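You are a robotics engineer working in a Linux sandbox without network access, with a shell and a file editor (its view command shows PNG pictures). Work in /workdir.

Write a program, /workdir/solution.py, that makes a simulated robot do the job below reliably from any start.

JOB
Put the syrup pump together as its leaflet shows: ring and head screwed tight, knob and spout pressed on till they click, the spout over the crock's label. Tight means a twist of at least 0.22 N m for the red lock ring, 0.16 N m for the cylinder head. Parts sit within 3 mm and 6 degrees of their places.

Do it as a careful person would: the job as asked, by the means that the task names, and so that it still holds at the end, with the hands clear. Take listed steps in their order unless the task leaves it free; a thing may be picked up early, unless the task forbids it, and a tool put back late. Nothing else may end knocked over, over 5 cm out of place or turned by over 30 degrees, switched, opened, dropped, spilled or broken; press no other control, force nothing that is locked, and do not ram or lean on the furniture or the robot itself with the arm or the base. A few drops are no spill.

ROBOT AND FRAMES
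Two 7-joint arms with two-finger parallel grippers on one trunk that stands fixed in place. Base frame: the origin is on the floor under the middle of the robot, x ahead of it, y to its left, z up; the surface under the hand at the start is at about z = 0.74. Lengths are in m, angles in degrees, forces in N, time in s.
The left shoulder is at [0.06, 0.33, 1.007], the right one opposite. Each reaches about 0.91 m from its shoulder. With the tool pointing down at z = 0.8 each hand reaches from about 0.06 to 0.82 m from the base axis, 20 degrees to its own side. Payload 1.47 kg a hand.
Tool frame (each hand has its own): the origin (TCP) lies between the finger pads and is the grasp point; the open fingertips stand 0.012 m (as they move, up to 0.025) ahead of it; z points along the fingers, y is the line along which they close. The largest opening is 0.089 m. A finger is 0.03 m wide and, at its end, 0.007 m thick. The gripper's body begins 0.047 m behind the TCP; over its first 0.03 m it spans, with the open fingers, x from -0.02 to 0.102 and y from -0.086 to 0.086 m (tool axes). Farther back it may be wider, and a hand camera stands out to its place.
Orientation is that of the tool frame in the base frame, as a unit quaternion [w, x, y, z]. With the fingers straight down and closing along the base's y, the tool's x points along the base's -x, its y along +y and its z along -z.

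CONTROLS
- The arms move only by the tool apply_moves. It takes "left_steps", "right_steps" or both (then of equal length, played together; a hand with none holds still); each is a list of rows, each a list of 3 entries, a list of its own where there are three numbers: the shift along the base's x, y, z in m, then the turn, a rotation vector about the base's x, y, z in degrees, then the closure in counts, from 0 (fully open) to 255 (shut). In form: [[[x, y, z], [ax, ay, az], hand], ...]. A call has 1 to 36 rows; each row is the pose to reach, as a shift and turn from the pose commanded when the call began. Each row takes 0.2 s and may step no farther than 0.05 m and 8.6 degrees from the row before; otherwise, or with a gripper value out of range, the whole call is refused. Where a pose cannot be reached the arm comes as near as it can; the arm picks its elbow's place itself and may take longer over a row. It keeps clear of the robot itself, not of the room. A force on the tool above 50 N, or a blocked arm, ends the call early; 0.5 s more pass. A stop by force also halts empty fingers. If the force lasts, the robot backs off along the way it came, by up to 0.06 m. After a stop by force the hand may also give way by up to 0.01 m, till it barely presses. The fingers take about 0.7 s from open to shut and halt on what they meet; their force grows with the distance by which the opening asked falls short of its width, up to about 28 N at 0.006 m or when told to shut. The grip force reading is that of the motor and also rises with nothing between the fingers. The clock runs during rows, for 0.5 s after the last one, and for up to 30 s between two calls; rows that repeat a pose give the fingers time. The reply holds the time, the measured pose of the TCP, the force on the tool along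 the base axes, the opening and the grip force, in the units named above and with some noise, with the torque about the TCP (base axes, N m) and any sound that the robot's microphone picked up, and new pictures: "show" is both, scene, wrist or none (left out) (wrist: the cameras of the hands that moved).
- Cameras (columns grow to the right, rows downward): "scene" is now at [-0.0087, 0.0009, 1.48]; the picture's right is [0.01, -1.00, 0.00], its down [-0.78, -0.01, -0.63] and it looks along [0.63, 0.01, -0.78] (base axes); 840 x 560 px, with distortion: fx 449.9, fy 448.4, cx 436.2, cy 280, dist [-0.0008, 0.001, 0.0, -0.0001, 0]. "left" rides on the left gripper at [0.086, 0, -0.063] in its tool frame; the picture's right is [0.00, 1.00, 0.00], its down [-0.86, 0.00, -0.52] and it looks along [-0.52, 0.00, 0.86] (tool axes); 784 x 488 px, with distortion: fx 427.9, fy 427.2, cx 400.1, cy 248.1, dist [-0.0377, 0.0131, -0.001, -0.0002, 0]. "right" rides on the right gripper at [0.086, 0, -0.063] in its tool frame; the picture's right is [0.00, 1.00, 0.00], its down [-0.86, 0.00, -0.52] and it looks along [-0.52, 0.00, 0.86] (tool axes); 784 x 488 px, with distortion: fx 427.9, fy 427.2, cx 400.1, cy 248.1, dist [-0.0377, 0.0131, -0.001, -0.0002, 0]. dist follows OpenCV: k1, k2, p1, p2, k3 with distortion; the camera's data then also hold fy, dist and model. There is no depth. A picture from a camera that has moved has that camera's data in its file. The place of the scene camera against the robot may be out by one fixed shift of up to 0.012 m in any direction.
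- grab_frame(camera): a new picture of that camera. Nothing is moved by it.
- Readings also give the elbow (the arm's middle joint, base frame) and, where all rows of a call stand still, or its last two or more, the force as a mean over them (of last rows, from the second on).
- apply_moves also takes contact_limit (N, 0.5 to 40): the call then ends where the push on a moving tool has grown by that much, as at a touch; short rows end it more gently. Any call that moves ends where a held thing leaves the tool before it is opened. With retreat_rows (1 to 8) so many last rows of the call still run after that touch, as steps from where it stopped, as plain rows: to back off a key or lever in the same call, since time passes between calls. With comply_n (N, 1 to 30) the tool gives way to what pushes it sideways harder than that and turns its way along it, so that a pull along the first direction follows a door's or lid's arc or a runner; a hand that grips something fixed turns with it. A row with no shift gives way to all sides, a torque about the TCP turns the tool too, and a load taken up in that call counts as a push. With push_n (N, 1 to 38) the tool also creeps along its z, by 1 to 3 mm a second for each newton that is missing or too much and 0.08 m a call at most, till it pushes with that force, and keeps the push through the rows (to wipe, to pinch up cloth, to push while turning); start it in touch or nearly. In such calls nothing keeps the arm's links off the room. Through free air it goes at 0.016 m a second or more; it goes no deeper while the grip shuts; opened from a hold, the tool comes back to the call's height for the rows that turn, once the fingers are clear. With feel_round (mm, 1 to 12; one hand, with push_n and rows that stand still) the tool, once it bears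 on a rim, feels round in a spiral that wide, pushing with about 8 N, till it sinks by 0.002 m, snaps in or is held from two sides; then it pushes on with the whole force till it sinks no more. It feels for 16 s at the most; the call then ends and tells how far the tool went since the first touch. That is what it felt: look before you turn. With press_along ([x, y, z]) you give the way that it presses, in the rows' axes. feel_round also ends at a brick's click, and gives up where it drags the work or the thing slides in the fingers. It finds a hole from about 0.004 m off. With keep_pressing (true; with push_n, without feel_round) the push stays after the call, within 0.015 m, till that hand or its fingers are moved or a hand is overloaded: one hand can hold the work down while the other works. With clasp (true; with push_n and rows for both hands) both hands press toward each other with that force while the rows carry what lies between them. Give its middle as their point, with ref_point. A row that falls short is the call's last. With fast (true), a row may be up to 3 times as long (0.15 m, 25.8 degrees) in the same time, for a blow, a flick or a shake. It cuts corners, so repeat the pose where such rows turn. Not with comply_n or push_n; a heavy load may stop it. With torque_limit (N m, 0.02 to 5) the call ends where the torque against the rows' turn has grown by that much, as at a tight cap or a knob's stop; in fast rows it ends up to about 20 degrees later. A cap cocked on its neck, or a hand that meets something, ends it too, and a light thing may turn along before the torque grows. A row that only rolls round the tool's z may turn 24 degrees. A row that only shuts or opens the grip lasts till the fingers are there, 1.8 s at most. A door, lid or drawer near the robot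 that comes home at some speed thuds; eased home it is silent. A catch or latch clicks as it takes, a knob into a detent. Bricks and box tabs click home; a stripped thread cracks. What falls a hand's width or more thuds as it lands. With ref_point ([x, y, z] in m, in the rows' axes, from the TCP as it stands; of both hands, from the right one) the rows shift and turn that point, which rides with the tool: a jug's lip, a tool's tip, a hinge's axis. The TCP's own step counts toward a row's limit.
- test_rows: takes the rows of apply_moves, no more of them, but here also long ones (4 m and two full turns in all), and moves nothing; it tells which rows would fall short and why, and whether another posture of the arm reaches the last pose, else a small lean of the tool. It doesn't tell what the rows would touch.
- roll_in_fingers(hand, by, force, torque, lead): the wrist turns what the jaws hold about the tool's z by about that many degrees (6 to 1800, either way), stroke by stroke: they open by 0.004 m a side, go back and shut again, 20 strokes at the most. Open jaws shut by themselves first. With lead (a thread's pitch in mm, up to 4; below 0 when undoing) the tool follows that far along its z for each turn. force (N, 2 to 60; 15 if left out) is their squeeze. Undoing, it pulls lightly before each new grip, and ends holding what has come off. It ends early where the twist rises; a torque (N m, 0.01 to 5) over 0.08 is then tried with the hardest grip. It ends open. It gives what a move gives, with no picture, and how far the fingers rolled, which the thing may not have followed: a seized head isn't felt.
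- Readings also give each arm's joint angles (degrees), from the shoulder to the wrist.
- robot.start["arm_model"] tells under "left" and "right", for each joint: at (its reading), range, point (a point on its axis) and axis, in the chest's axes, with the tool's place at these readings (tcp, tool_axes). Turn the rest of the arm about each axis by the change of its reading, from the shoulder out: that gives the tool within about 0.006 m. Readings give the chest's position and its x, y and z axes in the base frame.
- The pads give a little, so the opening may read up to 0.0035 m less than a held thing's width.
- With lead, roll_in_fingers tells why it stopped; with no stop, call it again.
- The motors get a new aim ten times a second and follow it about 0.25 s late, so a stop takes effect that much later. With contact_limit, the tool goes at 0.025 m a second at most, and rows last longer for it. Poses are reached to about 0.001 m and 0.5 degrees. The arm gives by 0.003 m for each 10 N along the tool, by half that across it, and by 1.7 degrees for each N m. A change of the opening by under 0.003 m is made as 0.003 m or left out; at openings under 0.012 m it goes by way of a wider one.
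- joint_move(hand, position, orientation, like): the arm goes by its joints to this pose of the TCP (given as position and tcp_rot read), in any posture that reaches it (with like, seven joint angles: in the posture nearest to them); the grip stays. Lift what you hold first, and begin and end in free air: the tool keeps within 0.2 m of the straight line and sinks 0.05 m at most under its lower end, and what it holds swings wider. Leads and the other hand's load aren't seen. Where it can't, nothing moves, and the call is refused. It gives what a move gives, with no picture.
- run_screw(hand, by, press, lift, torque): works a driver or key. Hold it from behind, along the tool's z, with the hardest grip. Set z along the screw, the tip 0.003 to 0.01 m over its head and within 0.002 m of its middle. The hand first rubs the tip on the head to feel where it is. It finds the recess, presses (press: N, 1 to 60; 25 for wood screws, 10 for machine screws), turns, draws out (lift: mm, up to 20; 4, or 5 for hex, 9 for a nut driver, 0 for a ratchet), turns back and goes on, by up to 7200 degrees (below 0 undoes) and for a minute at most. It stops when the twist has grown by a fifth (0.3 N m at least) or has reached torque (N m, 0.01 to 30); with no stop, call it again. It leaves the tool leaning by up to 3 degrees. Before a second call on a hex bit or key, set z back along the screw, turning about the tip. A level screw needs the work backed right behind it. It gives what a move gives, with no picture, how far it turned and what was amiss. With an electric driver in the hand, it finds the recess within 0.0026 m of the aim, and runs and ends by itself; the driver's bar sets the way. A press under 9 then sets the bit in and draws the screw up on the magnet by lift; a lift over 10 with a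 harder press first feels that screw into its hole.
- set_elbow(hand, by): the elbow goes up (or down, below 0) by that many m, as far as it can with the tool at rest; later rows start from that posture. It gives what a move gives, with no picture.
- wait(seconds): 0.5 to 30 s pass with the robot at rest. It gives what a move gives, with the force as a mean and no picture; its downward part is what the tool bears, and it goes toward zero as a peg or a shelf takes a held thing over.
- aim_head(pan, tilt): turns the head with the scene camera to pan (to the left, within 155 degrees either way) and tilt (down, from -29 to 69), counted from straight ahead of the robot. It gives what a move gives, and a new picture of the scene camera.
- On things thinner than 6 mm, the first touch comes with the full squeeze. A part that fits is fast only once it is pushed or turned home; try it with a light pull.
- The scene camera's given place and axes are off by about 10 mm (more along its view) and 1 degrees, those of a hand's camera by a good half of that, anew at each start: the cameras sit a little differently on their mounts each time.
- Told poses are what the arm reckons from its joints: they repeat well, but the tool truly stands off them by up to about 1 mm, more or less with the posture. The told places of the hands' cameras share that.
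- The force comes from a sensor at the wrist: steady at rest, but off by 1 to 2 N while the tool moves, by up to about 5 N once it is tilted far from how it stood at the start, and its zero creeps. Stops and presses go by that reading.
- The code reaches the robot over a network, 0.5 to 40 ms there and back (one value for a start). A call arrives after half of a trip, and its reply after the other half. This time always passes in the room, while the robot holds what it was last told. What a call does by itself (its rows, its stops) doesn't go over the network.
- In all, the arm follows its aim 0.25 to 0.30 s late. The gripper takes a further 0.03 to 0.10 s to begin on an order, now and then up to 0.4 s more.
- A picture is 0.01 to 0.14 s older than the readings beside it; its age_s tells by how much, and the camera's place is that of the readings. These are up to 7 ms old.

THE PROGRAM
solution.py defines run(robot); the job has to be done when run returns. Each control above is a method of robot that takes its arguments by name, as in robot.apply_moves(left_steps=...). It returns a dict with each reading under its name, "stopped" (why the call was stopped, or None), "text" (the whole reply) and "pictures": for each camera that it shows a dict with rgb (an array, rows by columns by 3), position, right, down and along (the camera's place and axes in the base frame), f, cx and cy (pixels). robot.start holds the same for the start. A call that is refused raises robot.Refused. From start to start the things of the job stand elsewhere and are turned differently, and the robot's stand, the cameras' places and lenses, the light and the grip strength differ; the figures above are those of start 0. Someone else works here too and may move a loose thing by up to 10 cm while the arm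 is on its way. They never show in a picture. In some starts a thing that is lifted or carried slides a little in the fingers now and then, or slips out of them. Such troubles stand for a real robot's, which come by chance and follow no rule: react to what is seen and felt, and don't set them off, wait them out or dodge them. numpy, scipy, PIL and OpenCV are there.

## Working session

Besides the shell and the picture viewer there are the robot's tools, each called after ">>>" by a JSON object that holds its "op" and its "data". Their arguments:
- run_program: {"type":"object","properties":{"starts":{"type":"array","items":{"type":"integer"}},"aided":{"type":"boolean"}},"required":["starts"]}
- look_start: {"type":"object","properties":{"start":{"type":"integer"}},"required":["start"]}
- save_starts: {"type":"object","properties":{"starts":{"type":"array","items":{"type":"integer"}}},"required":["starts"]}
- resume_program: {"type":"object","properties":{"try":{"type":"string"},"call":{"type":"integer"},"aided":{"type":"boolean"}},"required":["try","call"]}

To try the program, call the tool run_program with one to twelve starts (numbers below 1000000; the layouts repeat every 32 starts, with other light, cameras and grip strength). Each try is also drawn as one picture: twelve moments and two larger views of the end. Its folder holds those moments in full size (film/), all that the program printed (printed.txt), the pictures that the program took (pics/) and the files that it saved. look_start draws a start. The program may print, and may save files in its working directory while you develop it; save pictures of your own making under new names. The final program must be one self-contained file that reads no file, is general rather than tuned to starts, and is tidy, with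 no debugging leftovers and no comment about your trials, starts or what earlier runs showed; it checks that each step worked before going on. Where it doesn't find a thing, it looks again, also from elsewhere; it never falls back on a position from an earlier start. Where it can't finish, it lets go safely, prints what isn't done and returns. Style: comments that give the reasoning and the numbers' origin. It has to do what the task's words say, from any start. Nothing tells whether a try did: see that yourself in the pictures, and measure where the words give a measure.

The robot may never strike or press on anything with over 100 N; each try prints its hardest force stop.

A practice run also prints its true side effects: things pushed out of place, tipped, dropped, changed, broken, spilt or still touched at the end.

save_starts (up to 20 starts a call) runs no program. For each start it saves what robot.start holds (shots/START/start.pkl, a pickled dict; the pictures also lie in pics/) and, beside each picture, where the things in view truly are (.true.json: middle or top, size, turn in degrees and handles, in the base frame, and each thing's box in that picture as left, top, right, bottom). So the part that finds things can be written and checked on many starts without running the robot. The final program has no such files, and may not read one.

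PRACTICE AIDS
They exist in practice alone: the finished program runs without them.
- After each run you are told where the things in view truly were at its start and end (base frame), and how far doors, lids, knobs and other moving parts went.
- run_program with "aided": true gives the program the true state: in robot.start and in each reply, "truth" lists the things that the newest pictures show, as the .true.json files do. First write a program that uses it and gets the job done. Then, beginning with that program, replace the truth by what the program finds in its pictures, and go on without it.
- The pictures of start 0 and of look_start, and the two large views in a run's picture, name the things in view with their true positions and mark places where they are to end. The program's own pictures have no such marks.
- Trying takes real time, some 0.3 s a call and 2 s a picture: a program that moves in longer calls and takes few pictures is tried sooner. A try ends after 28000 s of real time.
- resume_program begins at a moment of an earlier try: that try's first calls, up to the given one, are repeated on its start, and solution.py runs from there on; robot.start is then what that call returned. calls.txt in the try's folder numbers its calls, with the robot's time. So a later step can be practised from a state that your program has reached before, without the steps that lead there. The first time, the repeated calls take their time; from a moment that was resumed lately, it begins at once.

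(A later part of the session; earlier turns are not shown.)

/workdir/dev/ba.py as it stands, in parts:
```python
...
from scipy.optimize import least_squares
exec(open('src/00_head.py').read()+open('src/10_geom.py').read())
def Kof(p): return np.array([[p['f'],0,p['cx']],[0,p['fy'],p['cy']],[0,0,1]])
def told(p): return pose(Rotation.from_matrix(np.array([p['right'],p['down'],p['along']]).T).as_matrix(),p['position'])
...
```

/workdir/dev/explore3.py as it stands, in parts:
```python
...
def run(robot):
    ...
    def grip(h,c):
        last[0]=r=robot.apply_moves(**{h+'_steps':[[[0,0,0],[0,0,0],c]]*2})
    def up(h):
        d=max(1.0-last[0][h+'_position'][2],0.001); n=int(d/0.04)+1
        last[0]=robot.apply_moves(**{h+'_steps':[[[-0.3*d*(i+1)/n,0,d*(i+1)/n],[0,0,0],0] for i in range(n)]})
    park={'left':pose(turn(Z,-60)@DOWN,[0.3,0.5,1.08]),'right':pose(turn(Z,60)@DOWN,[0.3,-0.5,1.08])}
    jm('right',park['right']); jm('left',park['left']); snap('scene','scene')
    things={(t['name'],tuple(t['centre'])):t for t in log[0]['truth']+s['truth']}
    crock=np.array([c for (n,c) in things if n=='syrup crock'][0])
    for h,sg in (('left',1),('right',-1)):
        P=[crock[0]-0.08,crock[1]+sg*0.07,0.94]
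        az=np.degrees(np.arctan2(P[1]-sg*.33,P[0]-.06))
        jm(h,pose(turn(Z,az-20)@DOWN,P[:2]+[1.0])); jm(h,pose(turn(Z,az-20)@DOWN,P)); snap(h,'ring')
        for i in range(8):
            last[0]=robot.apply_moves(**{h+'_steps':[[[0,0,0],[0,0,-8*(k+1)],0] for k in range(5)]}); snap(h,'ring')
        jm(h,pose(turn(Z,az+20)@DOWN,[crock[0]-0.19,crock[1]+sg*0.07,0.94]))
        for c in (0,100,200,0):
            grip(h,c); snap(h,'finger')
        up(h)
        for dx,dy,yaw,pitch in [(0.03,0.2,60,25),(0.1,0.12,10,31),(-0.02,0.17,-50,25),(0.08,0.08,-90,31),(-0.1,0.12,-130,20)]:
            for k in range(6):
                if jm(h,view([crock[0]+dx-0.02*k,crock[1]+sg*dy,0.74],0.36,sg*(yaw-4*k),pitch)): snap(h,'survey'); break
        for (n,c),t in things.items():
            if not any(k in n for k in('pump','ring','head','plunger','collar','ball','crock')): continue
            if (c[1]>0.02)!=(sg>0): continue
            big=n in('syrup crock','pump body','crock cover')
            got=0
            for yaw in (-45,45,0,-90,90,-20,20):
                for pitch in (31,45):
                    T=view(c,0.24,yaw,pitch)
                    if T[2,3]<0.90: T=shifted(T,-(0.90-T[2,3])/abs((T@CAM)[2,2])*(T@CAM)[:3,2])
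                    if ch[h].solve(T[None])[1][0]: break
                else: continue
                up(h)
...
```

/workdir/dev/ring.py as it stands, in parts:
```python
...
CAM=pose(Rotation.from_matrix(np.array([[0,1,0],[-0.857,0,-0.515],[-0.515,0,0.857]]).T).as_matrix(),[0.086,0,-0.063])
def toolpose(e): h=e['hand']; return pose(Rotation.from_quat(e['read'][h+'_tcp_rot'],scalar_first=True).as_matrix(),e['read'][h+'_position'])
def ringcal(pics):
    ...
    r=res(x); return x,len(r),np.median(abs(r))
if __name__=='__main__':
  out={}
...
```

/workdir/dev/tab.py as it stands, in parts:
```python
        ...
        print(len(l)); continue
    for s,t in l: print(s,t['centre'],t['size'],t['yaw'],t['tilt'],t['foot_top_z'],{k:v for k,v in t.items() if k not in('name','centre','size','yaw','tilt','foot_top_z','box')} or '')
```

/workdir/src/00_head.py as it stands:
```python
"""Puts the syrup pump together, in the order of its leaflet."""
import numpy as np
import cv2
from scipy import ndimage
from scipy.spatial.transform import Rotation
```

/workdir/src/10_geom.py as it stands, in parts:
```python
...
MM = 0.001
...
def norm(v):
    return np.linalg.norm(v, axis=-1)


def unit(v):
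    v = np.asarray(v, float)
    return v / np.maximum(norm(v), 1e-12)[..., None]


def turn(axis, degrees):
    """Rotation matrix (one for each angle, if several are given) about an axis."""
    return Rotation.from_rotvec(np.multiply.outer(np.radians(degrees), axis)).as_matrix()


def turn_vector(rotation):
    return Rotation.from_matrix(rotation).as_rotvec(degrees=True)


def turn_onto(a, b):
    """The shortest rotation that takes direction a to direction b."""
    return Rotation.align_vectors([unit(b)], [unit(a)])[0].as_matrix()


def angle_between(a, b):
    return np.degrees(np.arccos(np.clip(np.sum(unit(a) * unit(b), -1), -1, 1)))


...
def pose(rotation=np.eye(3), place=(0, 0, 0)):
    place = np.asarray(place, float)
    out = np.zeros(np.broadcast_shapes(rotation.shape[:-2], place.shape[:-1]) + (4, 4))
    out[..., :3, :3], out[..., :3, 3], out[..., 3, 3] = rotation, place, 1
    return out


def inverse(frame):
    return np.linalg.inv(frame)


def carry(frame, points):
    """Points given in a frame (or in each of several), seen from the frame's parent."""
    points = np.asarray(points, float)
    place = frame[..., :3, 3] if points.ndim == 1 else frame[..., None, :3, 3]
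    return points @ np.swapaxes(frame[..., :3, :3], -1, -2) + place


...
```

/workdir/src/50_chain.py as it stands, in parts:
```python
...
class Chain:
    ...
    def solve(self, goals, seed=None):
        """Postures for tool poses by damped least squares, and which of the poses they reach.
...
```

View /workdir/dev/a.png

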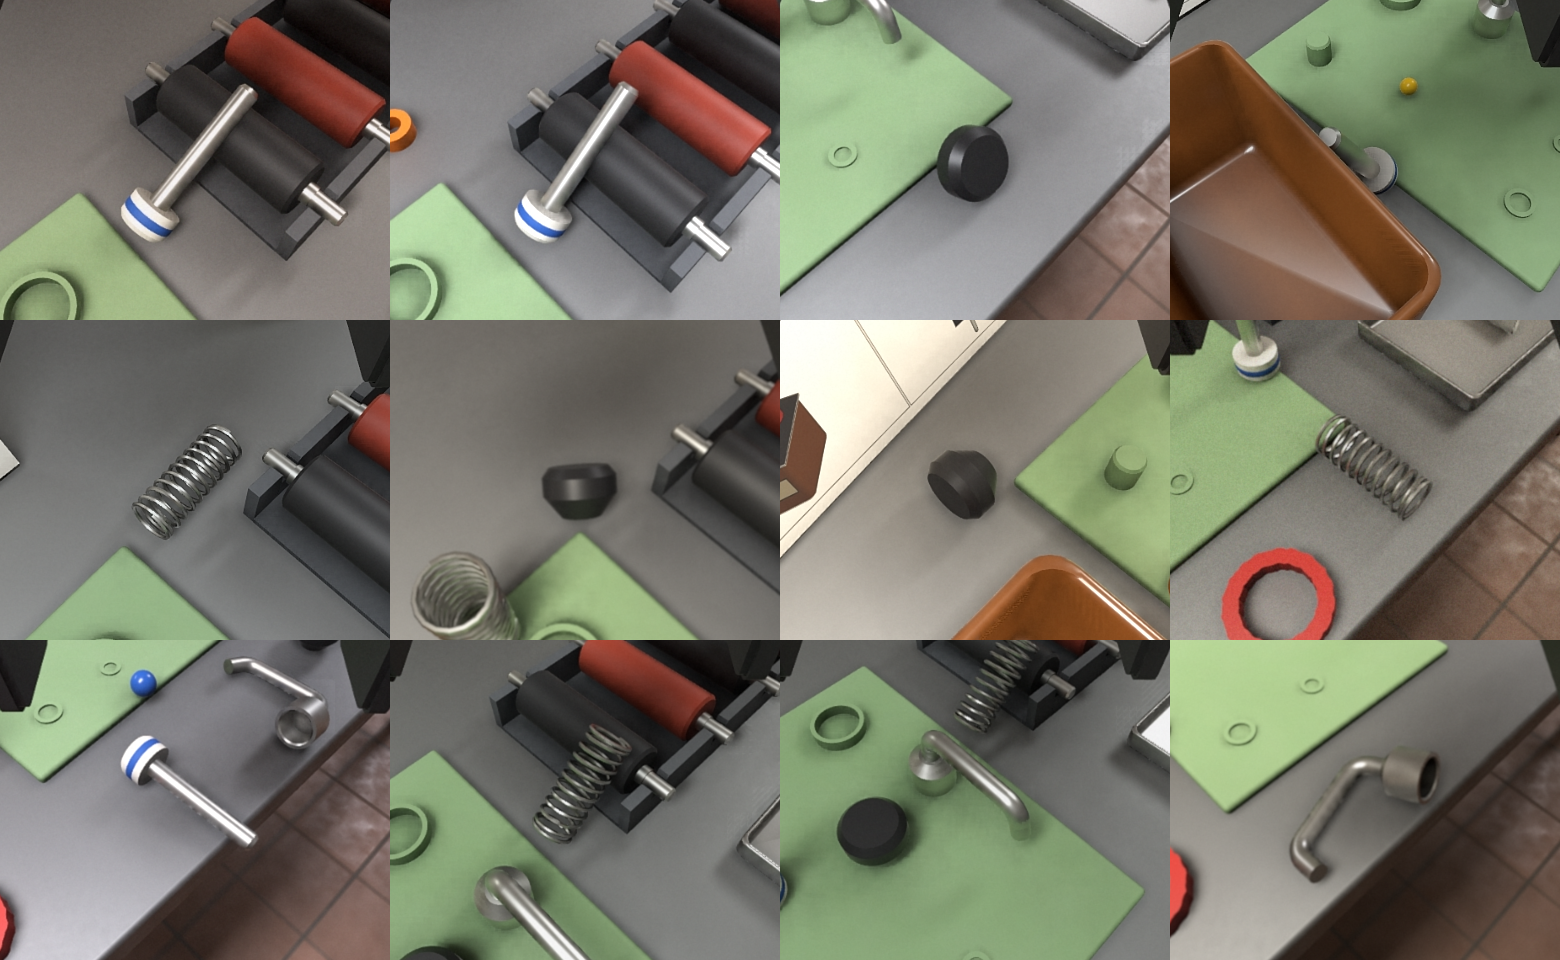

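```bash
cd /workdir; cat > src/20_shapes.py <<'E'
# ---------------------------------------------------------------------------------------------
# Solids. Each tells which points it holds, gives points on its skin, and gives the edges that
# an eye sees of it as rows of (point, direction, length). Their sizes are given in mm.
# ---------------------------------------------------------------------------------------------

def edge_rows(points, directions, lengths):
    lengths = np.broadcast_to(lengths, points.shape[:-1])[..., None]
    directions = np.broadcast_to(directions, points.shape)
    return np.concatenate([points, directions, lengths], -1).reshape(-1, 7)


def spaced(start, end, step):
    """Points spread evenly between two points, at most a step apart."""
    count = int(norm(end - start) / step) + 1
    return start + np.outer((np.arange(count) + 0.5) / count, end - start)


class Turned:
    """A section (radius, height; anticlockwise) swept round an upright axis.

    With half, it is swept round a rectangle of these half sides instead: a box or a tub.
    """

    CELL = 0.2 * MM

    def __init__(self, section, at=(0, 0), half=(0, 0)):
        self.section = np.array(section, float) * MM
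        self.at, self.half = np.array([*at, 0]) * MM, np.array([*half, 0]) * MM
        along = unit(np.roll(self.section, -1, 0) - self.section)
        before = np.roll(along, 1, 0)
        self.normals = along[:, ::-1] * [1, -1]
        self.convex = before[:, 0] * along[:, 1] > before[:, 1] * along[:, 0]
        self.sharp = angle_between(before, along) > 33  # blunter corners show no clear edge
        self.step = 3 * MM if any(half) else 1.5 * MM
        self.feet, self.outward = self._stations()
        self.low = self.section.min(0) - 2 * self.CELL
        cells = np.round((self.section - self.low) / self.CELL).astype(np.int32)
        mask = cv2.fillPoly(np.zeros(cells.max(0)[::-1] + 3, np.uint8), [cells], 1)
        # Shrunk by 0.4 mm, so that a ray that grazes the skin doesn't count as blocked.
        self.mask = cv2.erode(mask, np.ones((5, 5), np.uint8)).T > 0

    def _stations(self):
        count = int(np.clip(self.section[:, 0].max() / MM, 6, 18))
        signs = np.array([[1, 1, 0], [-1, 1, 0], [-1, -1, 0], [1, -1, 0], [1, 1, 0]])
        corners = self.at + signs * self.half
        feet, angles = [], []
        for i in range(4):
            run = list(spaced(corners[i], corners[i + 1], self.step)) if self.half.any() else []
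            feet += [corners[i]] * count + run
            angles += list(90 * (i + (np.arange(count) + 0.5) / count)) + [90 * (i + 1)] * len(run)
        return np.array(feet), turn(Z, angles) @ X

    def _swept(self, section):
        return self.feet[:, None] + self.outward[:, None] * section[:, :1] + Z * section[:, 1:]

    def holds(self, points):
        beyond = abs(points[..., :2] - self.at[:2]) - self.half[:2]
        radius = np.maximum(norm(np.maximum(beyond, 0)), 1 * MM)
        cells = np.round((np.stack([radius, points[..., 2]], -1) - self.low) / self.CELL)
        cells = np.clip(cells.astype(int), 0, np.array(self.mask.shape) - 1)
        return self.mask[cells[..., 0], cells[..., 1]]

    def skin(self):
        ends = zip(self.section, np.roll(self.section, -1, 0))
        section = np.vstack([self.section] + [spaced(a, b, 3 * MM) for a, b in ends])
        points = [self._swept(section).reshape(-1, 3)]
        if self.half.any():
            x, y = np.meshgrid(*[np.arange(-h, h, 4 * MM) for h in self.half[:2]])
            flat = np.c_[x.ravel(), y.ravel(), np.zeros(x.size)] + self.at
            points += [flat + z * Z for radius, z in self.section if radius == 0]
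        return np.vstack(points)

    def edges(self, eye):
        corners = self._swept(self.section)
        normals = self.outward[:, None] * self.normals[:, :1] + Z * self.normals[:, 1:]
        facing = np.sum(normals * (eye - corners), -1)
        front, front_before = facing > 0, np.roll(facing > 0, 1, 1)
        shown = ((front != front_before) & self.convex) | (front & front_before & self.sharp)
        shown &= self.section[:, 0] > 0
        lengths = norm(np.roll(corners, 1, 0) - np.roll(corners, -1, 0)) / 2
        rows = [edge_rows(corners, np.cross(Z, self.outward)[:, None], lengths)[shown.ravel()]]
        # Where a face turns away from the eye between two stations, its flank is an outline.
        for i, j in zip(*np.nonzero(front != np.roll(front, 1, 0))):
            share = facing[i, j] / (facing[i, j] - facing[i - 1, j])
            ring = corners[i] + share * (corners[i - 1] - corners[i])
            a, b = ring[j], ring[(j + 1) % len(ring)]
            points = spaced(a, b, self.step)
            rows.append(edge_rows(points, unit(b - a), norm(b - a) / len(points)))
        return np.vstack(rows)


class Tube:
    """A round bar along a finely divided path."""

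    def __init__(self, path, radius):
        self.path, self.radius = np.array(path) * MM, radius * MM
        self.steps = np.gradient(self.path, axis=0)
        self.tree = cKDTree(self.path)

    def holds(self, points):
        return np.isfinite(self.tree.query(points, distance_upper_bound=0.85 * self.radius)[0])

    def skin(self):
        spokes = turn(Z, np.arange(0, 360, 30)) @ X * self.radius
        return np.vstack([point + spokes @ turn_onto(Z, step).T
                          for point, step in zip(self.path, self.steps)])

    def edges(self, eye):
        side = unit(np.cross(self.steps, eye - self.path)) * self.radius
        return edge_rows(np.stack([self.path + side, self.path - side]), unit(self.steps),
                         norm(self.steps))


class Ball:
    """A ball that rests on its frame's origin."""

    CIRCLE = turn(Z, np.arange(0, 360, 9)) @ X

    def __init__(self, radius):
        self.radius = radius * MM
        self.middle = self.radius * Z

    def holds(self, points):
        return norm(points - self.middle) < 0.95 * self.radius

    def skin(self):
        return self.middle + self.radius * np.vstack(self.CIRCLE @ turn(X, np.arange(0, 180, 15)))

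    def edges(self, eye):
        toward = unit(eye - self.middle)
        spokes = self.CIRCLE @ turn_onto(Z, toward).T
        return edge_rows(self.middle + self.radius * spokes, np.cross(toward, spokes),
                         2 * np.pi * self.radius / len(spokes))


class Shape:
    """Solids joined into one rigid thing."""

    def __init__(self, *solids):
        self.solids = solids
        skin = np.vstack([solid.skin() for solid in solids])
        self.low, self.high = skin.min(0), skin.max(0)
        self.middle, self.height = (self.low + self.high) / 2, self.high[2]
        self.reach = norm(skin - self.middle).max()
        self.skin = skin[np.unique(np.round(skin / (2 * MM)), axis=0, return_index=True)[1]]

    def hides(self, points, eye):
        """For each point, whether the shape is in the eye's way (both in the shape's frame)."""
        rays = eye - points + 1e-9
        near, far = (self.low - points) / rays, (self.high - points) / rays
        enter = np.maximum(np.minimum(near, far).max(1), 0)
        leave = np.minimum(np.maximum(near, far).min(1), 1)
        hit = leave > enter
        if hit.any():
            shares = np.linspace(enter[hit], leave[hit], int(self.reach / (2 * MM)) + 12, axis=1)
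            probes = points[hit, None] + shares[..., None] * rays[hit, None]
            hit[hit] = np.any([solid.holds(probes).any(1) for solid in self.solids], 0)
        return hit

    def edges(self, eye):
        rows = np.vstack([solid.edges(eye) for solid in self.solids])
        return rows[~self.hides(rows[:, :3], eye)]


E
sed -i 's/^from scipy.spatial.transform/from scipy.spatial import cKDTree\nfrom scipy.spatial.transform/' src/00_head.py
cat > dev/models0.py <<'E'
def bent(corners, radii):
    corners=np.array(corners,float); path=[corners[0]]
    for a,b,c,r in zip(corners,corners[1:],corners[2:],radii):
        u,v=unit(b-a),unit(c-b); ang=angle_between(u,v); ax=unit(np.cross(u,v))
        s=b-u*r*np.tan(np.radians(ang/2)); m=s+r*np.cross(ax,u)
        path+=list(m+turn(ax,np.linspace(0,ang,12))@(s-m))
    path=np.array(path+[corners[-1]]); d=np.r_[0,np.cumsum(norm(np.diff(path,axis=0)))]
    t=np.linspace(0,d[-1],80); return np.stack([np.interp(t,d,c) for c in path.T],1)
def slab(z0,z1,r,at,half): return Turned([(0,z0),(r,z0),(r,z1),(0,z1)],at,(half[0]-r,half[1]-r))
def m_crock(a=85,b=50,h=100,w=4,r=12,fl=4):
    arc=[(r-w/2+w/2*np.cos(t),h-w/2+w/2*np.sin(t)) for t in np.linspace(0,np.pi,7)]
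    return Shape(Turned([(0,0),(r-3,0),(r-1,1),(r,3)]+arc+[(r-w,fl+3),(r-w-.8,fl+1.5),(r-w-1.6,fl+.6),(r-w-3,fl),(0,fl)],half=(a-r,b-r)))
def m_body(xc=-42,xr=48,rc=19,bc=15.5,hc=129,rf=24,zf0=93,zf1=96,rl=19,rr=10,br=7,hr=126,zb=12,wb=11,xf=62,wf=7,zft=5,ch=1.0):
    return Shape(Turned([(bc,zb),(rl,zb),(rl,zf0),(rf,zf0),(rf,zf1),(rc,zf1),(rc,hc-ch),(rc-ch,hc),(bc,hc)],(xc,0)),
                 Turned([(br,zb),(rr,zb),(rr,hr-ch),(rr-ch,hr),(br,hr)],(xr,0)),
                 slab(zft-1,zb,2,(0,0),(78,wb)),slab(0,zft,2,(xf,0),(wf,43)),slab(0,zft,2,(-xf,0),(wf,43)))
def m_cover(a=87,b=52,t=2,xc=-42,xr=48,rc=20,rr=12,xf=10,wf=3,lf=22,h=16):
    return Shape(slab(0,t,0.5,(0,0),(a,b)),slab(t,h,1,(xf,0),(wf,lf)),*[Turned([(r,0),(r+3,0),(r+3,t),(r,t)],(x,0)) for r,x in((rc,xc),(rr,xr))])
def m_ring(ro=27.6,ri=20,h=12): return Shape(Turned([(ri,0),(ro,0),(ro,h),(ri,h)]))
def m_collar(ro=13,ri=6.5,h=12): return m_ring(ro,ri,h)
def m_head(ro=24.7,ri=6,h=17,c=2,cz=2): return Shape(Turned([(20,0),(ro,0),(ro,h-cz),(ro-c,h),(ri,h),(ri,12),(20,12)]))
def m_knob(rb=10,z1=11,z2=19,ro=20,rt=15,h=27): return Shape(Turned([(5.5,0),(rb,0),(ro,z1),(ro,z2),(rt,h),(0,h),(0,12),(5.5,12)]))
def m_plunger(rp=14.5,hp=14,rr=5,h=95,c=1.5,c2=1,c3=1): return Shape(Turned([(0,0),(rp-c,0),(rp,c),(rp,hp-c3),(rp-c3,hp),(rr,hp),(rr,h-c2),(rr-c2,h),(0,h)]))
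def m_spout(rs=15,hs=20,hc=26,rc=8,rt=5.5,z1=54,x2=73,z2=36,z3=12,b1=9,b2=9,ri=11):
    return Shape(Turned([(ri,0),(rs,0),(rs,hs),(rc,hc),(0,hc),(0,18),(ri,18)]),Tube(bent([(0,0,hc),(0,0,z1),(x2,0,z2),(x2,0,z3+5)],(b1,b2)),rt),Turned([(0,z3),(rt,z3),(rt,z3+4),(rt-.5,z3+6),(0,z3+14)],(x2,0)))
def m_spring(r=13,w=0.9,n=10,h=70,hand=1):
    t=np.linspace(0,1,300); a=hand*2*np.pi*n*t
    return Shape(Tube(np.c_[r*np.cos(a),r*np.sin(a),w+(h-2*w)*t],w))
def m_big(r=9.5): return Shape(Ball(r))
def m_small(r=6.5): return Shape(Ball(r))
def m_board(a=135,b=100,h=8): return Shape(slab(0,h,2,(0,0),(a,b)))
MAKE={'syrup crock':m_crock,'pump body':m_body,'crock cover':m_cover,'red lock ring':m_ring,'portion collar':m_collar,'cylinder head':m_head,'pump knob':m_knob,'plunger':m_plunger,'pump spout':m_spout,'pump spring':m_spring,'large valve ball':m_big,'small valve ball':m_small,'drying board':m_board}
E
cat > dev/lib0.py <<'E'
import pickle,glob,sys,time,inspect
for f in ['src/00_head.py','src/10_geom.py','src/20_shapes.py','dev/models0.py']: exec(open('/workdir/'+f).read())
np.set_printoptions(suppress=True,linewidth=200)
CAM=pose(Rotation.from_matrix(np.array([[0,1,0],[-0.857,0,-0.515],[-0.515,0,0.857]]).T).as_matrix(),[0.086,0,-0.063])
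TOLD={'left':pose(turn(Y,-0.14)@CAM[:3,:3],[.08552,.00007,-.06221]),'right':pose(turn(Y,-0.14)@CAM[:3,:3],[.08764,-.0002,-.06468])}
def D(x): return pose(Rotation.from_rotvec(np.radians(x[:3])).as_matrix(),np.array(x[3:6])*1e-3)
class V:
    def __init__(s,e):
        p=e['pic']; s.e=e; s.hand=e['hand']; s.tag=e['tag']
        s.K=np.array([[p['f'],0,p['cx']],[0,p['fy'],p['cy']],[0,0,1]])
        s.rgb=cv2.undistort(p['rgb'],s.K,p['dist']); s.sm=cv2.GaussianBlur(s.rgb.astype(np.float32),(0,0),0.7)
        s.told=pose(Rotation.from_matrix(np.array([p['right'],p['down'],p['along']]).T).as_matrix(),p['position'])
        if s.hand!='scene': s.tool=s.told@inverse(TOLD[s.hand]); s.cam=s.tool@CAM; s.w=e['read'][s.hand+'_width']
    def px(s,P,cam=None):
        c=carry(inverse(s.cam if cam is None else cam),P); return (c@s.K.T)[...,:2]/np.maximum(c[...,2:],1e-3)
    def ok(s,u): return (u[:,0]>8)&(u[:,0]<775)&(u[:,1]>8)&(u[:,1]<480)&~((u[:,1]>315)&((abs(u[:,0]-160)<125)|(abs(u[:,0]-650)<125)))
    def find(s,u,n,R):
        o=np.arange(-R-1,R+1.01,0.5); t=n[:,::-1]*[1,-1]
        prof=0
        for k in(-1,0,1):
            g=(u[:,None]+k*t[:,None]+o[:,None]*n[:,None]).astype(np.float32); prof=prof+cv2.remap(s.sm,g,None,cv2.INTER_CUBIC)/3
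        g=norm(prof[:,2:]-prof[:,:-2]); o=o[1:-1]
        pk=(g[:,1:-1]>=g[:,2:])&(g[:,1:-1]>g[:,:-2])&(g[:,1:-1]>5)
        sc=pk*(g[:,1:-1]/(g[:,1:-1]+15))*np.exp(-0.5*(o[1:-1]/(0.7*R))**2)
        i=sc.argmax(1); k=np.arange(len(u)); a,b,c=g[k,i],g[k,i+1],g[k,i+2]
        return o[i+1]+0.25*(a-c)/np.minimum(a-2*b+c,-1e-6)*(sc.max(1)>0),(sc.max(1)>0)*b/(b+15)
def outline(v,shape,T,others=()):
    r=shape.edges(carry(inverse(T),v.cam[:3,3])); P=carry(T,r[:,:3]); u=v.px(P); k=v.ok(u)
    for sh,To in others:
        if k.any(): k[k]=~sh.hides(carry(inverse(To),P[k]),carry(inverse(To),v.cam[:3,3]))
    r,P,u=r[k],P[k],u[k]
    t=v.px(carry(T,r[:,:3]+r[:,3:6]*r[:,6:]*0.1))-u
    return r[:,:3],u,unit(t)[:,::-1]*[1,-1],np.minimum(norm(t)*10,4)/3
def truepose(t,shape):
    R=turn(Z,t['yaw']-90); c=np.array(t['centre']); T=pose(R,c-R@shape.middle); T[2,3]=t['foot_top_z'][0]; return T
def load(s):
    log=pickle.load(open(f'/workdir/runs/006_start{s}/log.pkl','rb'))
    th={(t['name'],tuple(np.round(t['centre'],2))):t for e in log for t in e['truth']}
    return [V(e) for e in log if e['hand']!='scene'],[t for t in th.values() if t['name'] in MAKE]
def crop(v,shape,T,size=300,others=(),pad=1.25):
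    p,u,n,w=outline(v,shape,T,others); c=v.px(carry(T,shape.skin)); m=(c.min(0)+c.max(0))/2; r=(c.max(0)-c.min(0)).max()/2*pad; k=size/2/r
    A=np.array([[k,0,size/2-k*m[0]],[0,k,size/2-k*m[1]]])
    im=cv2.warpAffine(v.rgb,A,(size,size),flags=cv2.INTER_CUBIC); im=(255*(im/255.)**0.8).astype(np.uint8)[:,:,::-1].copy()
    for q in u: cv2.circle(im,tuple(np.round((A@[*q,1])*8).astype(int)),6,(255,0,255),-1,cv2.LINE_AA,3)
    return im[::-1,::-1]
def sheet(ims,cols,f='/workdir/dev/a.png'):
    ims=list(ims)
    while len(ims)%cols: ims.append(0*ims[0])
    cv2.imwrite(f,np.vstack([np.hstack(ims[i:i+cols]) for i in range(0,len(ims),cols)]))
E
cat > dev/cal1.py <<'E'
exec(open('/workdir/dev/lib0.py').read())
import os
PAR=pickle.load(open('dev/par.pkl','rb')) if os.path.exists('dev/par.pkl') else {}
SH={n:f(**PAR.get(n,{})) for n,f in MAKE.items()}
USE=['syrup crock','red lock ring','portion collar','large valve ball','small valve ball','crock cover','cylinder head']+(['pump body','pump knob','plunger'] if PAR else [])
def bundle(vs,things,C=None,Ts=None,sched=(16,12,8,6,4,3,2,2),prior=0.5):
    obs=[t for t in things if t['tilt']==0 and t['name']!='pump spring']
    T0=[truepose(t,SH[t['name']]) for t in obs]; Ts=[T.copy() for T in (Ts or T0)]; C=CAM.copy() if C is None else C
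    for R in sched:
        N=6+6*len(obs); H=np.zeros((N,N)); g=np.zeros(N); rs=[]
        for v in vs:
            v.cam=v.tool@C
            for i,t in enumerate(obs):
                if t['name'] not in USE: continue
                sh=SH[t['name']]
                if not v.ok(v.px(carry(Ts[i],sh.skin[::20]))).any(): continue
                p,u,n,w=outline(v,sh,Ts[i],[(SH[o['name']],Ts[j]) for j,o in enumerate(obs) if j!=i and o['name'] in('syrup crock','pump body')])
                if len(p)<10: continue
                d,q=v.find(u,n,R); w=w*q/(1+(d/(0.3*R))**2)*min(1,150/len(p))**.5; P=carry(Ts[i],p); rs.append(d[q>0.4])
                J=np.stack([((v.px(P,v.tool@D(e*.01)@C)-u)*n).sum(1)*100 for e in np.eye(6)]+[((v.px(carry(Ts[i]@D(e*.01),p))-u)*n).sum(1)*100 for e in np.eye(6)],1)
                ix=np.r_[0:6,6+6*i:12+6*i]; H[np.ix_(ix,ix)]+=J.T@(J*w[:,None]); g[ix]+=J.T@(w*d)
        H/=10; g/=10
        for i in range(len(obs)):
            E=inverse(Ts[i])@T0[i]; x=np.r_[turn_vector(E[:3,:3]),E[:3,3]*1e3]; k=1/np.array([.002,.002,.5,prior,prior,0.1])**2*(R/2)**2; ix=np.arange(6+6*i,12+6*i)
            H[ix,ix]+=k; g[ix]+=k*x
        x=np.linalg.solve(H+1e-3*np.eye(N),g); C=D(x[:6])@C; Ts=[T@D(x[6+6*i:12+6*i]) for i,T in enumerate(Ts)]
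    for v in vs: v.cam=v.tool@C
    return C,Ts,np.median(abs(np.concatenate(rs)))
def show(C): return np.r_[turn_vector(C[:3,:3]@CAM[:3,:3].T),(C[:3,3]-CAM[:3,3])*1e3].round(2)
if __name__=='__main__':
  for s in map(int,sys.argv[1:]):
    vs,things=load(s); out={}
    for h in('left','right'):
        C,Ts,m=bundle([v for v in vs if v.hand==h and v.tag in('ring','survey')],things,sched=(16,12,8,6,4,3))
        C,Ts,m=bundle([v for v in vs if v.hand==h and v.tag!='finger'],things,C,Ts,(4,3,3,2))
        C2,_,m2=bundle([v for v in vs if v.hand==h and v.tag=='ring'],things,C,Ts,(4,3,2,2))
        print(s,h,show(C),round(m,2),'ring',show(C2),round(m2,2),flush=True); out[h]=(C,C2)
    pickle.dump(out,open(f'dev/cal_{s}.pkl','wb'))
E
export OMP_NUM_THREADS=1 OPENBLAS_NUM_THREADS=1; time (python3 dev/cal1.py 12 14 18 29 > dev/o1.txt & python3 dev/cal1.py 30 13 20 27 > dev/o2.txt; wait); cat dev/o1.txt dev/o2.txt
```

```text
12 left [ 0.08  0.04 -0.83 -4.68 -1.03  0.54] 0.64 ring [ 0.03  0.04 -0.76 -4.7  -1.17  1.01] 0.63
12 right [-0.18 -0.06 -0.38 -5.08  0.16  6.97] 0.84 ring [-0.19 -0.01 -0.4  -5.4   0.15  7.23] 0.81
14 left [-0.26 -0.22  0.12  2.02 -0.47  2.27] 0.56 ring [-0.31 -0.34  0.07  2.58 -0.75  2.41] 0.51
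14 right [ 0.67  0.36  0.   -7.52  1.34  6.42] 0.63 ring [ 0.74  0.33 -0.07 -7.78  1.44  7.08] 0.46
18 left [ 0.04 -0.32  0.2   0.61  2.25 -4.74] 0.59 ring [ 0.07 -0.4   0.13  1.14  2.29 -4.84] 0.55
18 right [-0.11  0.1  -0.41  0.01 -4.61 -2.96] 0.6 ring [-0.05  0.11 -0.51  0.05 -4.48 -3.26] 0.6
29 left [-0.04 -0.3   0.   -2.4   0.33 -8.56] 0.55 ring [-0.05 -0.36 -0.01 -2.06  0.23 -8.68] 0.51
29 right [-0.12 -0.18 -0.14 -6.9  -2.52  1.89] 0.88 ring [-0.14 -0.24 -0.18 -7.39 -2.93  2.52] 0.82
30 left [ 0.06 -0.24  0.11 -1.4  -3.29  4.21] 0.52 ring [ 0.03 -0.3   0.11 -0.99 -3.34  4.23] 0.49
30 right [0.6  0.31 0.19 1.67 5.1  0.55] 0.97 ring [0.75 0.18 0.15 2.43 5.69 0.8 ] 0.87
13 left [ 0.23 -0.67 -0.22 -0.87 -1.75  6.26] 0.54 ring [ 0.18 -0.72 -0.31 -0.65 -2.15  6.32] 0.43Traceback (most recent call last):
  File "/workdir/dev/cal1.py", line 36, in <module>
    C2,_,m2=bundle([v for v in vs if v.hand==h and v.tag=='ring'],things,C,Ts,(4,3,2,2))
            ~~~~~~^^^^^^^^^^^^^^^^^^^^^^^^^^^^^^^^^^^^^^^^^^^^^^^^^^^^^^^^^^^^^^^^^^^^^^
  File "/workdir/dev/cal1.py", line 28, in bundle
    return C,Ts,np.median(abs(np.concatenate(rs)))
                              ~~~~~~~~~~~~~~^^^^
ValueError: need at least one array to concatenate

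real	0m35.379s
user	0m50.923s
sys	0m2.030s
```

```bash
cd /workdir; export OMP_NUM_THREADS=1 OPENBLAS_NUM_THREADS=1; sed -i 's/np.median(abs(np.concatenate(rs)))/np.median(abs(np.concatenate(rs+[[9]])))/' dev/cal1.py; python3 dev/cal1.py 13 20 27
cat > dev/shape1.py <<'E'
exec(open('/workdir/dev/cal1.py').read().split("if __name__")[0])
DATA={}
for s in (12,14,18,29,30,13,20,27):
    vs,th=load(s); cal=pickle.load(open(f'dev/cal_{s}.pkl','rb'))
    for v in vs: v.cam=v.tool@cal[v.hand][0]; v.e=None
    DATA[s]=([v for v in vs if v.tag!='finger'],th)
    for v in vs: del v.sm
def cases(name,nv=6):
    out=[]
    for s,(vs,th) in DATA.items():
        for t in th:
            if t['name']!=name or t['tilt']>3: continue
            sh=SH[name]; T=truepose(t,sh)
            oth=[(SH[o['name']],truepose(o,SH[o['name']])) for o in th if o is not t and o['name'] in('syrup crock','pump body')]
            c=[v for v in vs if v.ok(v.px(carry(T,sh.skin[::10]))).mean()>0.9 and not any(a.hides(carry(inverse(b),carry(T,sh.middle[None])),carry(inverse(b),v.cam[:3,3]))[0] for a,b in oth)]
            c.sort(key=lambda v:norm(v.cam[:3,3]-t['centre']))
            c=[v for v in c if v.hand==c[0].hand]
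            if len(c)>=2: out.append([T,c[:nv],oth,s])
    return out
def refit(name,free,sched=(8,6,4,3,2,2),fix=True):
    f=MAKE[name]; par={k:p.default for k,p in inspect.signature(f).parameters.items()}; par.update(PAR.get(name,{}))
    cs=cases(name)
    for c in cs:
        for v in c[1]: v.sm=cv2.GaussianBlur(v.rgb.astype(np.float32),(0,0),0.6)
    K=len(free)
    for R in sched:
        sh=f(**par); alt=[f(**{**par,k:par[k]+0.1}) for k in free]; N=K+6*len(cs); H=np.eye(N)*1.0; g=np.zeros(N); rs=[]
        for i,(T,vs,oth,s) in enumerate(cs):
            for v in vs:
                p,u,n,w=outline(v,sh,T,oth); d,q=v.find(u,n,R); w=w*q/(1+(d/(0.3*R))**2); rs.append(d[q>.3]); J=[]
                for a in alt:
                    r=a.edges(carry(inverse(T),v.cam[:3,3])); ds,j=cKDTree(r[:,:3]).query(p)
                    J.append(np.where(ds<0.00025,((v.px(carry(T,r[j,:3]))-u)*n).sum(1)*10,0))
                J=np.stack(J+[((v.px(carry(T@D(e*.01),p))-u)*n).sum(1)*100 for e in np.eye(6)],1); ix=np.r_[0:K,K+6*i:K+6*i+6]
                H[np.ix_(ix,ix)]+=J.T@(J*w[:,None]); g[ix]+=J.T@(w*d)
            if fix: ix=K+6*i+np.array([0,1,5]); H[ix,ix]+=[1e7,1e7,300]
        x=np.linalg.solve(H,g)
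        for k,dx in zip(free,x): par[k]=round(float(par[k]+dx),2)
        for i,c in enumerate(cs): c[0]=c[0]@D(x[K+6*i:K+6*i+6])
    print(name,{k:par[k] for k in free},'res',np.median(abs(np.concatenate(rs))).round(2),'z',[round(float(c[0][2,3]*1e3-740),1) for c in cs])
    PAR[name]=par; SH[name]=f(**par); pickle.dump(PAR,open('dev/par.pkl','wb'))
    for c in cs:
        for v in c[1]: v.sm=None
    return cs
E
cat > dev/t.py <<'E'
exec(open('/workdir/dev/shape1.py').read())
ims=[]
for n,fr in [('syrup crock','a b w r'),('pump body','xc xr rc bc rf zf0 zf1 rl rr br hr zb wb xf wf'),('crock cover','a b xc xr rc rr xf wf lf'),('red lock ring','ro ri'),('portion collar','ro ri'),('cylinder head','ro ri c cz'),('pump knob','z1 z2 ro rt'),('plunger','rp hp rr c2'),('pump spout','rs hs rt z1 x2 z2')]:
    cs=refit(n,fr.split(),fix=n!='pump spout'); T,vs,oth,s=cs[0]
    ims.append(crop(vs[0],SH[n],T,450,oth,1.1))
sheet(ims,3)
E
time python3 dev/t.py
```

```text
13 left [ 0.23 -0.67 -0.22 -0.87 -1.75  6.26] 0.54 ring [ 0.18 -0.72 -0.31 -0.65 -2.15  6.32] 0.43
13 right [-0.09 -0.21 -0.59  5.13 -6.14  0.26] 0.35 ring [-0.09 -0.21 -0.59  5.13 -6.14  0.26] 9.0
20 left [ 0.4  -0.2   0.31 -3.56 -2.84 -1.65] 0.5 ring [ 0.35 -0.28  0.36 -3.18 -3.1  -1.67] 0.49
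20 right [  0.23   0.07  -0.04   7.18   0.51 -11.53] 0.46 ring [  0.22  -0.01  -0.03   7.81   0.42 -11.57] 0.43
27 left [ 0.25 -0.07 -0.26 -2.98  6.34 -6.65] 0.57 ring [ 0.29 -0.12 -0.2  -2.69  6.78 -6.8 ] 0.5
27 right [-0.43 -0.26 -0.06  6.68 -3.57 -1.02] 0.86 ring [-0.43 -0.25 -0.07  7.1  -3.73 -1.13] 0.83
syrup crock {'a': 84.82, 'b': 49.75, 'w': 4.85, 'r': 11.58} res 0.41 z [0.0, 0.3, 0.1, 0.0, 0.3, 0.5, 0.3, 0.2]
pump body {'xc': -39.59, 'xr': 49.35, 'rc': 18.97, 'bc': 15.33, 'rf': 24.75, 'zf0': 93.29, 'zf1': 97.99, 'rl': 18.82, 'rr': 10.09, 'br': 7.31, 'hr': 127.11, 'zb': 10.47, 'wb': 12.5, 'xf': 60.52, 'wf': 7.27} res 0.64 z [0.6, -0.0, 0.2, -0.1, 0.2, 0.2, -0.1, 0.0]
crock cover {'a': 87.14, 'b': 52.1, 'xc': -41.63, 'xr': 48.31, 'rc': 17.9, 'rr': 10.17, 'xf': 11.79, 'wf': 3.35, 'lf': 21.3} res 0.47 z [0.2, 0.3, 0.4, 0.1, 0.1, 0.4, -0.0, 0.3]
red lock ring {'ro': 27.65, 'ri': 19.42} res 0.48 z [-0.2, 0.1, 0.5, 1.0, 0.0, 0.2, 0.0, -0.1]
portion collar {'ro': 13.0, 'ri': 6.72} res 0.33 z [9.3, 0.6, 0.2, 0.0, -0.2, 7.9, 7.9, 0.2, -0.1, -0.3, 8.0, -0.0, -0.1]
cylinder head {'ro': 24.72, 'ri': 6.61, 'c': 1.69, 'cz': 5.83} res 0.33 z [0.1, -0.2, -0.0, -0.2, -0.0, -0.1, 0.1, -0.1]
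pump knob {'z1': 11.76, 'z2': 21.62, 'ro': 19.88, 'rt': 16.04} res 0.32 z [-0.4, 0.2, 0.0, 0.1, 8.4]
plunger {'rp': 14.82, 'hp': 15.54, 'rr': 5.78, 'c2': 1.28} res 0.73 z [0.2, 7.9, -0.0, 8.3]
pump spout {'rs': 14.43, 'hs': 20.56, 'rt': 5.27, 'z1': 54.18, 'x2': 73.62, 'z2': 39.61} res 0.91 z [6.8, 4.2, 5.8]
real	3m33.694s
user	3m33.507s
sys	0m1.468s
```

View /workdir/dev/a.png

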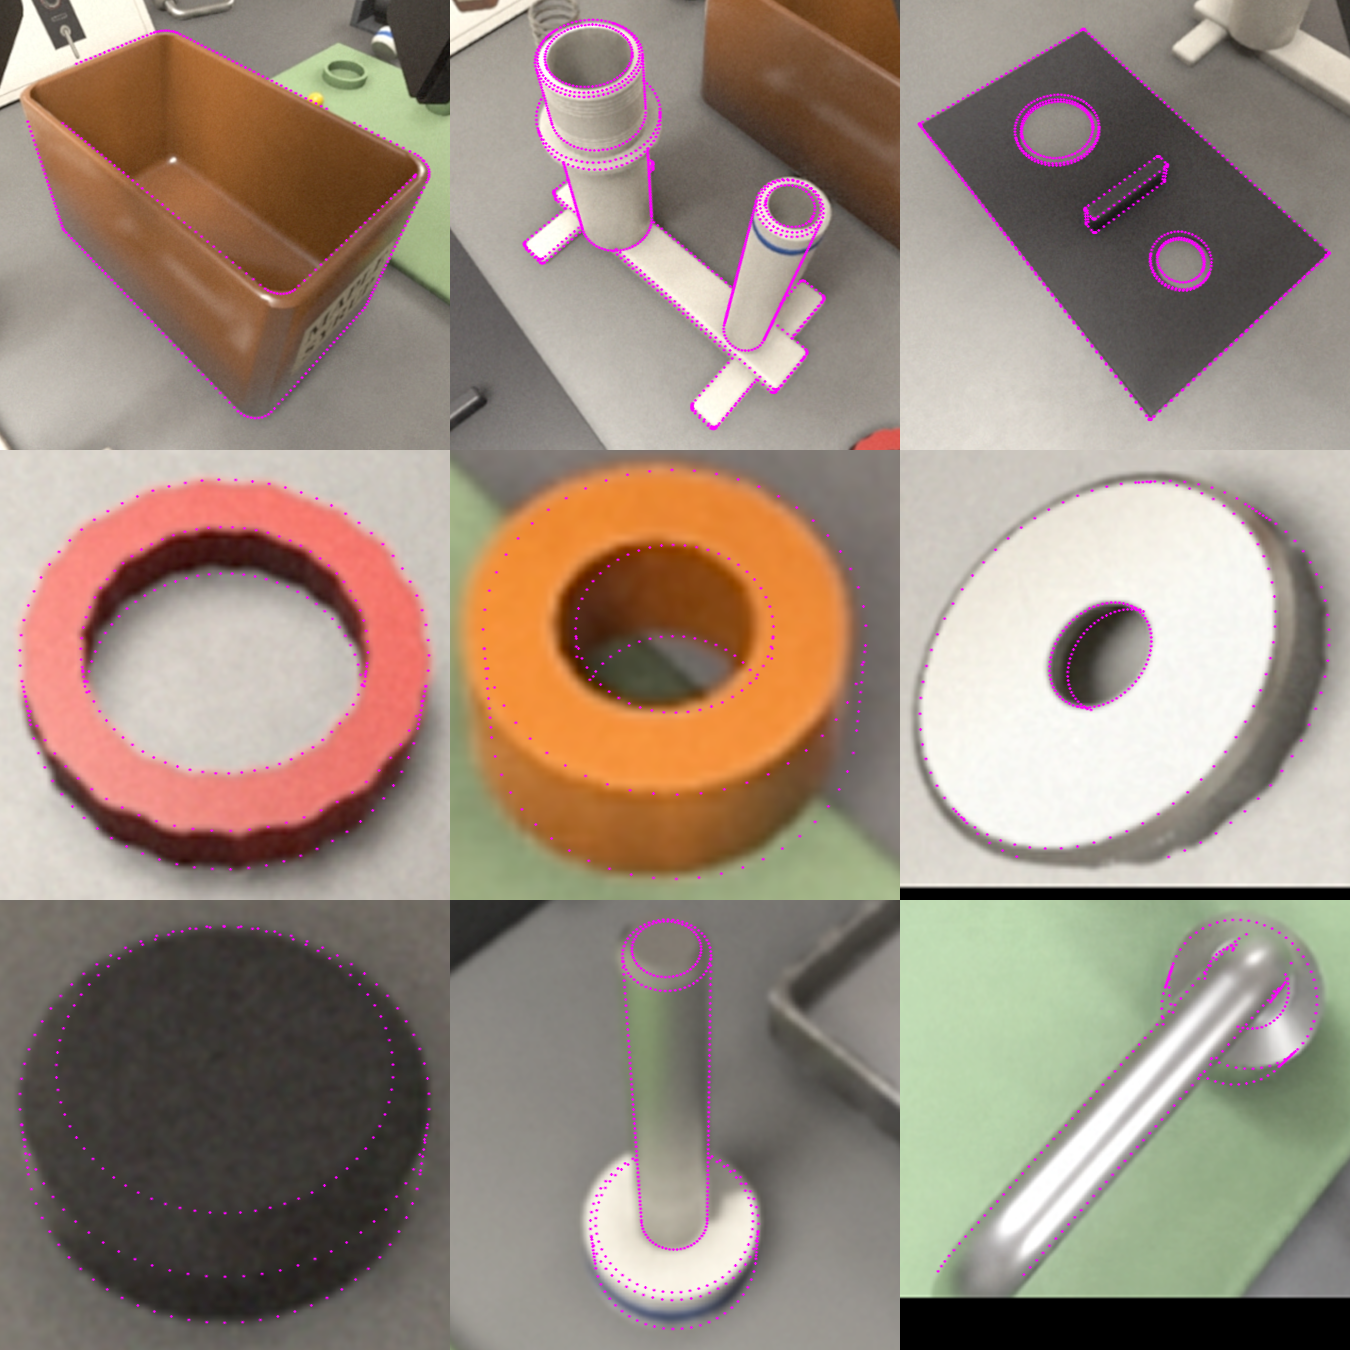

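```bash
cd /workdir; export OMP_NUM_THREADS=1 OPENBLAS_NUM_THREADS=1
cat > dev/fing.py <<'E'
exec(open('/workdir/dev/lib0.py').read())
def tip(w): return 0.012+np.sqrt(.055**2-(w/2-.009)**2)-.04204
def show(C): return np.r_[turn_vector(C[:3,:3]@CAM[:3,:3].T),(C[:3,3]-CAM[:3,3])*1e3].round(2)
# point (x,y,z), axis along which it runs, half length, free axes, outward hint
L=[[np.array([15,6.5,-10.]),2,5,(1,1,0)],[np.array([-15,0,-13.]),2,8,(-1,-1,0)],[np.array([0,0,0.]),0,10,(0,-1,1)],[np.array([14,3,-1.]),1,1.5,(1,0,1)],[np.array([11,13,-28.]),2,5,(1,1,0)]]
def pts(l,w,sg,d=np.zeros(3)):
    P=(l[0]+d+np.outer(np.linspace(-l[2],l[2],12),np.eye(3)[l[1]]))*1e-3+[0,w/2,tip(w)]
    return P*[1,sg,1]
def edge(v,u,n,R):
    o=np.arange(-R-2,R+2.01,0.5); g=(u[:,None]+o[:,None]*n[:,None]).astype(np.float32)
    prof=cv2.remap(v.sm.mean(2),g,None,cv2.INTER_CUBIC); g=(prof[:,2:]-prof[:,:-2]); o=o[1:-1]
    sc=g/(prof[:,:-2]+10) if R>3 else g
    i=sc[:,1:-1].argmax(1); k=np.arange(len(u)); a,b,c=g[k,i],g[k,i+1],g[k,i+2]
    return o[i+1]+np.clip(0.25*(a-c)/np.minimum(a-2*b+c,-1e-6),-.5,.5),np.maximum(b,0)/(abs(b)+15)
G=[]
for s in (12,14,18,29,30,13,20,27):
    log=pickle.load(open(f'/workdir/runs/006_start{s}/log.pkl','rb')); cal=pickle.load(open(f'dev/cal_{s}.pkl','rb'))
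    for h in('left','right'): G.append([[V(e) for e in log if e['hand']==h and e['tag']=='finger'],cal[h][0].copy(),cal[h][0],cal[h][1],(s,h)])
def step(R,pr,lines=True):
    N=15+6*len(G); H=np.eye(N)*1e-3; g=np.zeros(N); H[:15,:15]+=np.eye(15)*(1 if lines else 1e12); res={}
    for k,(vs,C,C0,_,_) in enumerate(G):
        for iv,v in enumerate(vs):
            for i,l in enumerate(L):
                for sg in(1,-1):
                    P=pts(l,v.w,sg); u=v.px(P,C); n=unit(u[-1]-u[0])[::-1]*[1,-1]
                    n=np.tile(n*np.sign(n@(v.px(pts(l,v.w,sg,np.array(l[3])*.1),C)-u)[0]),(12,1))
                    d,q=edge(v,u,n,R); w=q/(1+(d/(.4*R))**2)*(u[:,1]<480)/12; res.setdefault((i,iv,sg),[]).append(np.median(d))
                    J=np.stack([((v.px(pts(l,v.w,sg,e*.01),C)-u)*n).sum(1)*100 for e in np.eye(3)]+[((v.px(P,D(e*.01)@C)-u)*n).sum(1)*100 for e in np.eye(6)],1)
                    ix=np.r_[3*i:3*i+3,15+6*k:21+6*k]; H[np.ix_(ix,ix)]+=J.T@(J*w[:,None])*25; g[ix]+=J.T@(w*d)*25
        E=C0@inverse(C); x=np.r_[turn_vector(E[:3,:3]),E[:3,3]*1e3]; kk=pr/np.array([.07,.07,.07,.3,.3,.3])**2; ix=np.arange(15+6*k,21+6*k); H[ix,ix]+=kk; g[ix]+=kk*x
    x=np.linalg.solve(H,g)
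    for i,l in enumerate(L): dx=x[3*i:3*i+3]; dx[l[1]]=0; l[0]+=dx
    for k,a in enumerate(G): a[1]=D(x[15+6*k:21+6*k])@a[1]
    return res
for R in(14,10,8,6,4,4): step(R,1e4)
for R in(4,3,3,2,2): res=step(R,1)
print([l[0].round(2) for l in L])
for R in(2,2): res=step(R,0,False)
for i in range(5): print(i,[(round(float(np.mean(res[i,iv,sg])),2),round(float(np.std(res[i,iv,sg])),2)) for iv in range(3) for sg in(1,-1)])
for a in G:
    f=lambda E:np.r_[turn_vector(E[:3,:3]),E[:3,3]*1e3].round(2)
    print(a[4],f(a[1]@inverse(a[2])),f(a[1]@inverse(a[3])))
ims=[]
for v in G[2][0][:3]:
    im=cv2.resize(v.rgb[290:,100:700,::-1],None,fx=2,fy=2,interpolation=cv2.INTER_CUBIC)
    for l in L:
        for sg in(1,-1):
            for q in v.px(pts(l,v.w,sg),G[2][1]): cv2.circle(im,tuple(((q-[100,290]+.25)*2).round().astype(int)),1,(255,0,255),-1)
    ims.append(im)
sheet(ims,1)
E
python3 dev/fing.py
```

```text
[array([ 16.01,   7.  , -10.  ]), array([-14.55,   0.08, -13.  ]), array([ 0.  ,  0.1 , -1.81]), array([15.66,  3.  , -2.64]), array([  7.94,  14.  , -28.  ])]
0 [(-0.2, 1.24), (0.07, 0.29), (-0.38, 0.47), (-0.18, 0.43), (-0.0, 0.67), (-0.07, 0.67)]
1 [(-0.36, 0.73), (-0.49, 0.62), (0.32, 0.86), (-0.51, 1.19), (-0.26, 0.7), (-0.16, 0.98)]
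2 [(-0.04, 0.93), (-0.03, 0.63), (0.0, 0.73), (0.13, 0.47), (-0.28, 0.61), (-0.22, 1.29)]
3 [(0.01, 0.48), (-0.13, 0.51), (0.19, 0.6), (0.18, 0.96), (0.18, 0.51), (0.07, 0.53)]
4 [(-0.69, 1.38), (-0.95, 1.35), (-0.54, 0.89), (-0.12, 0.78), (-0.15, 0.88), (0.35, 0.39)]
(12, 'left') [-0.08  0.12  0.05  0.02 -0.24 -0.36] [-0.04  0.12 -0.03  0.03 -0.04 -0.83]
(12, 'right') [ 0.25 -0.07  0.12 -0.42  0.15 -0.13] [ 0.26 -0.12  0.14 -0.14  0.13 -0.45]
(14, 'left') [-0.08  0.02  0.09  0.07 -0.28 -0.5 ] [-0.03  0.13  0.15 -0.36 -0.13 -0.46]
(14, 'right') [ 0.05 -0.16  0.02  0.04  0.01  1.82] [-0.02 -0.13  0.09  0.33 -0.13  1.21]
(18, 'left') [ 0.    0.2   0.    0.02  0.14 -0.5 ] [-0.03  0.28  0.07 -0.41  0.02 -0.28]
(18, 'right') [-0.    0.04  0.18 -0.29  0.3   0.89] [-0.07  0.03  0.28 -0.36  0.09  1.16]
(29, 'left') [-0.05  0.06  0.03 -0.2  -0.17 -0.31] [-0.04  0.12  0.05 -0.46 -0.1  -0.11]
(29, 'right') [ 0.3  -0.07  0.11 -2.68 -0.17  5.  ] [ 0.31  0.    0.15 -2.12  0.18  4.47]
(30, 'left') [-0.05  0.28  0.08 -0.06 -0.17 -0.47] [-0.02  0.34  0.07 -0.41 -0.13 -0.41]
(30, 'right') [ 0.34  0.86  0.32  0.88  0.77 -1.03] [ 0.19  0.99  0.37  0.27  0.26 -1.06]
(13, 'left') [-0.06  0.09 -0.03  0.16 -0.25 -0.95] [-0.01  0.13  0.06 -0.02 -0.02 -0.94]
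(13, 'right') [ 0.05  0.11  0.09  0.08 -0.29 -1.17] [ 0.05  0.11  0.09  0.08 -0.29 -1.17]
(20, 'left') [-0.09  0.12 -0.06  0.15 -0.27 -0.1 ] [-0.04  0.19 -0.11 -0.15  0.01  0.02]
(20, 'right') [ 0.14 -0.16  0.07  0.52  0.08 -1.  ] [ 0.15 -0.08  0.07 -0.    0.16 -0.84]
(27, 'left') [ 0.01  0.18 -0.07 -0.29  0.32 -0.73] [-0.03  0.23 -0.14 -0.53  0.04 -0.51]
(27, 'right') [-0.48  1.76 -0.5   3.2  -0.34 -1.31] [-0.49  1.75 -0.49  2.77 -0.18 -1.21]
```

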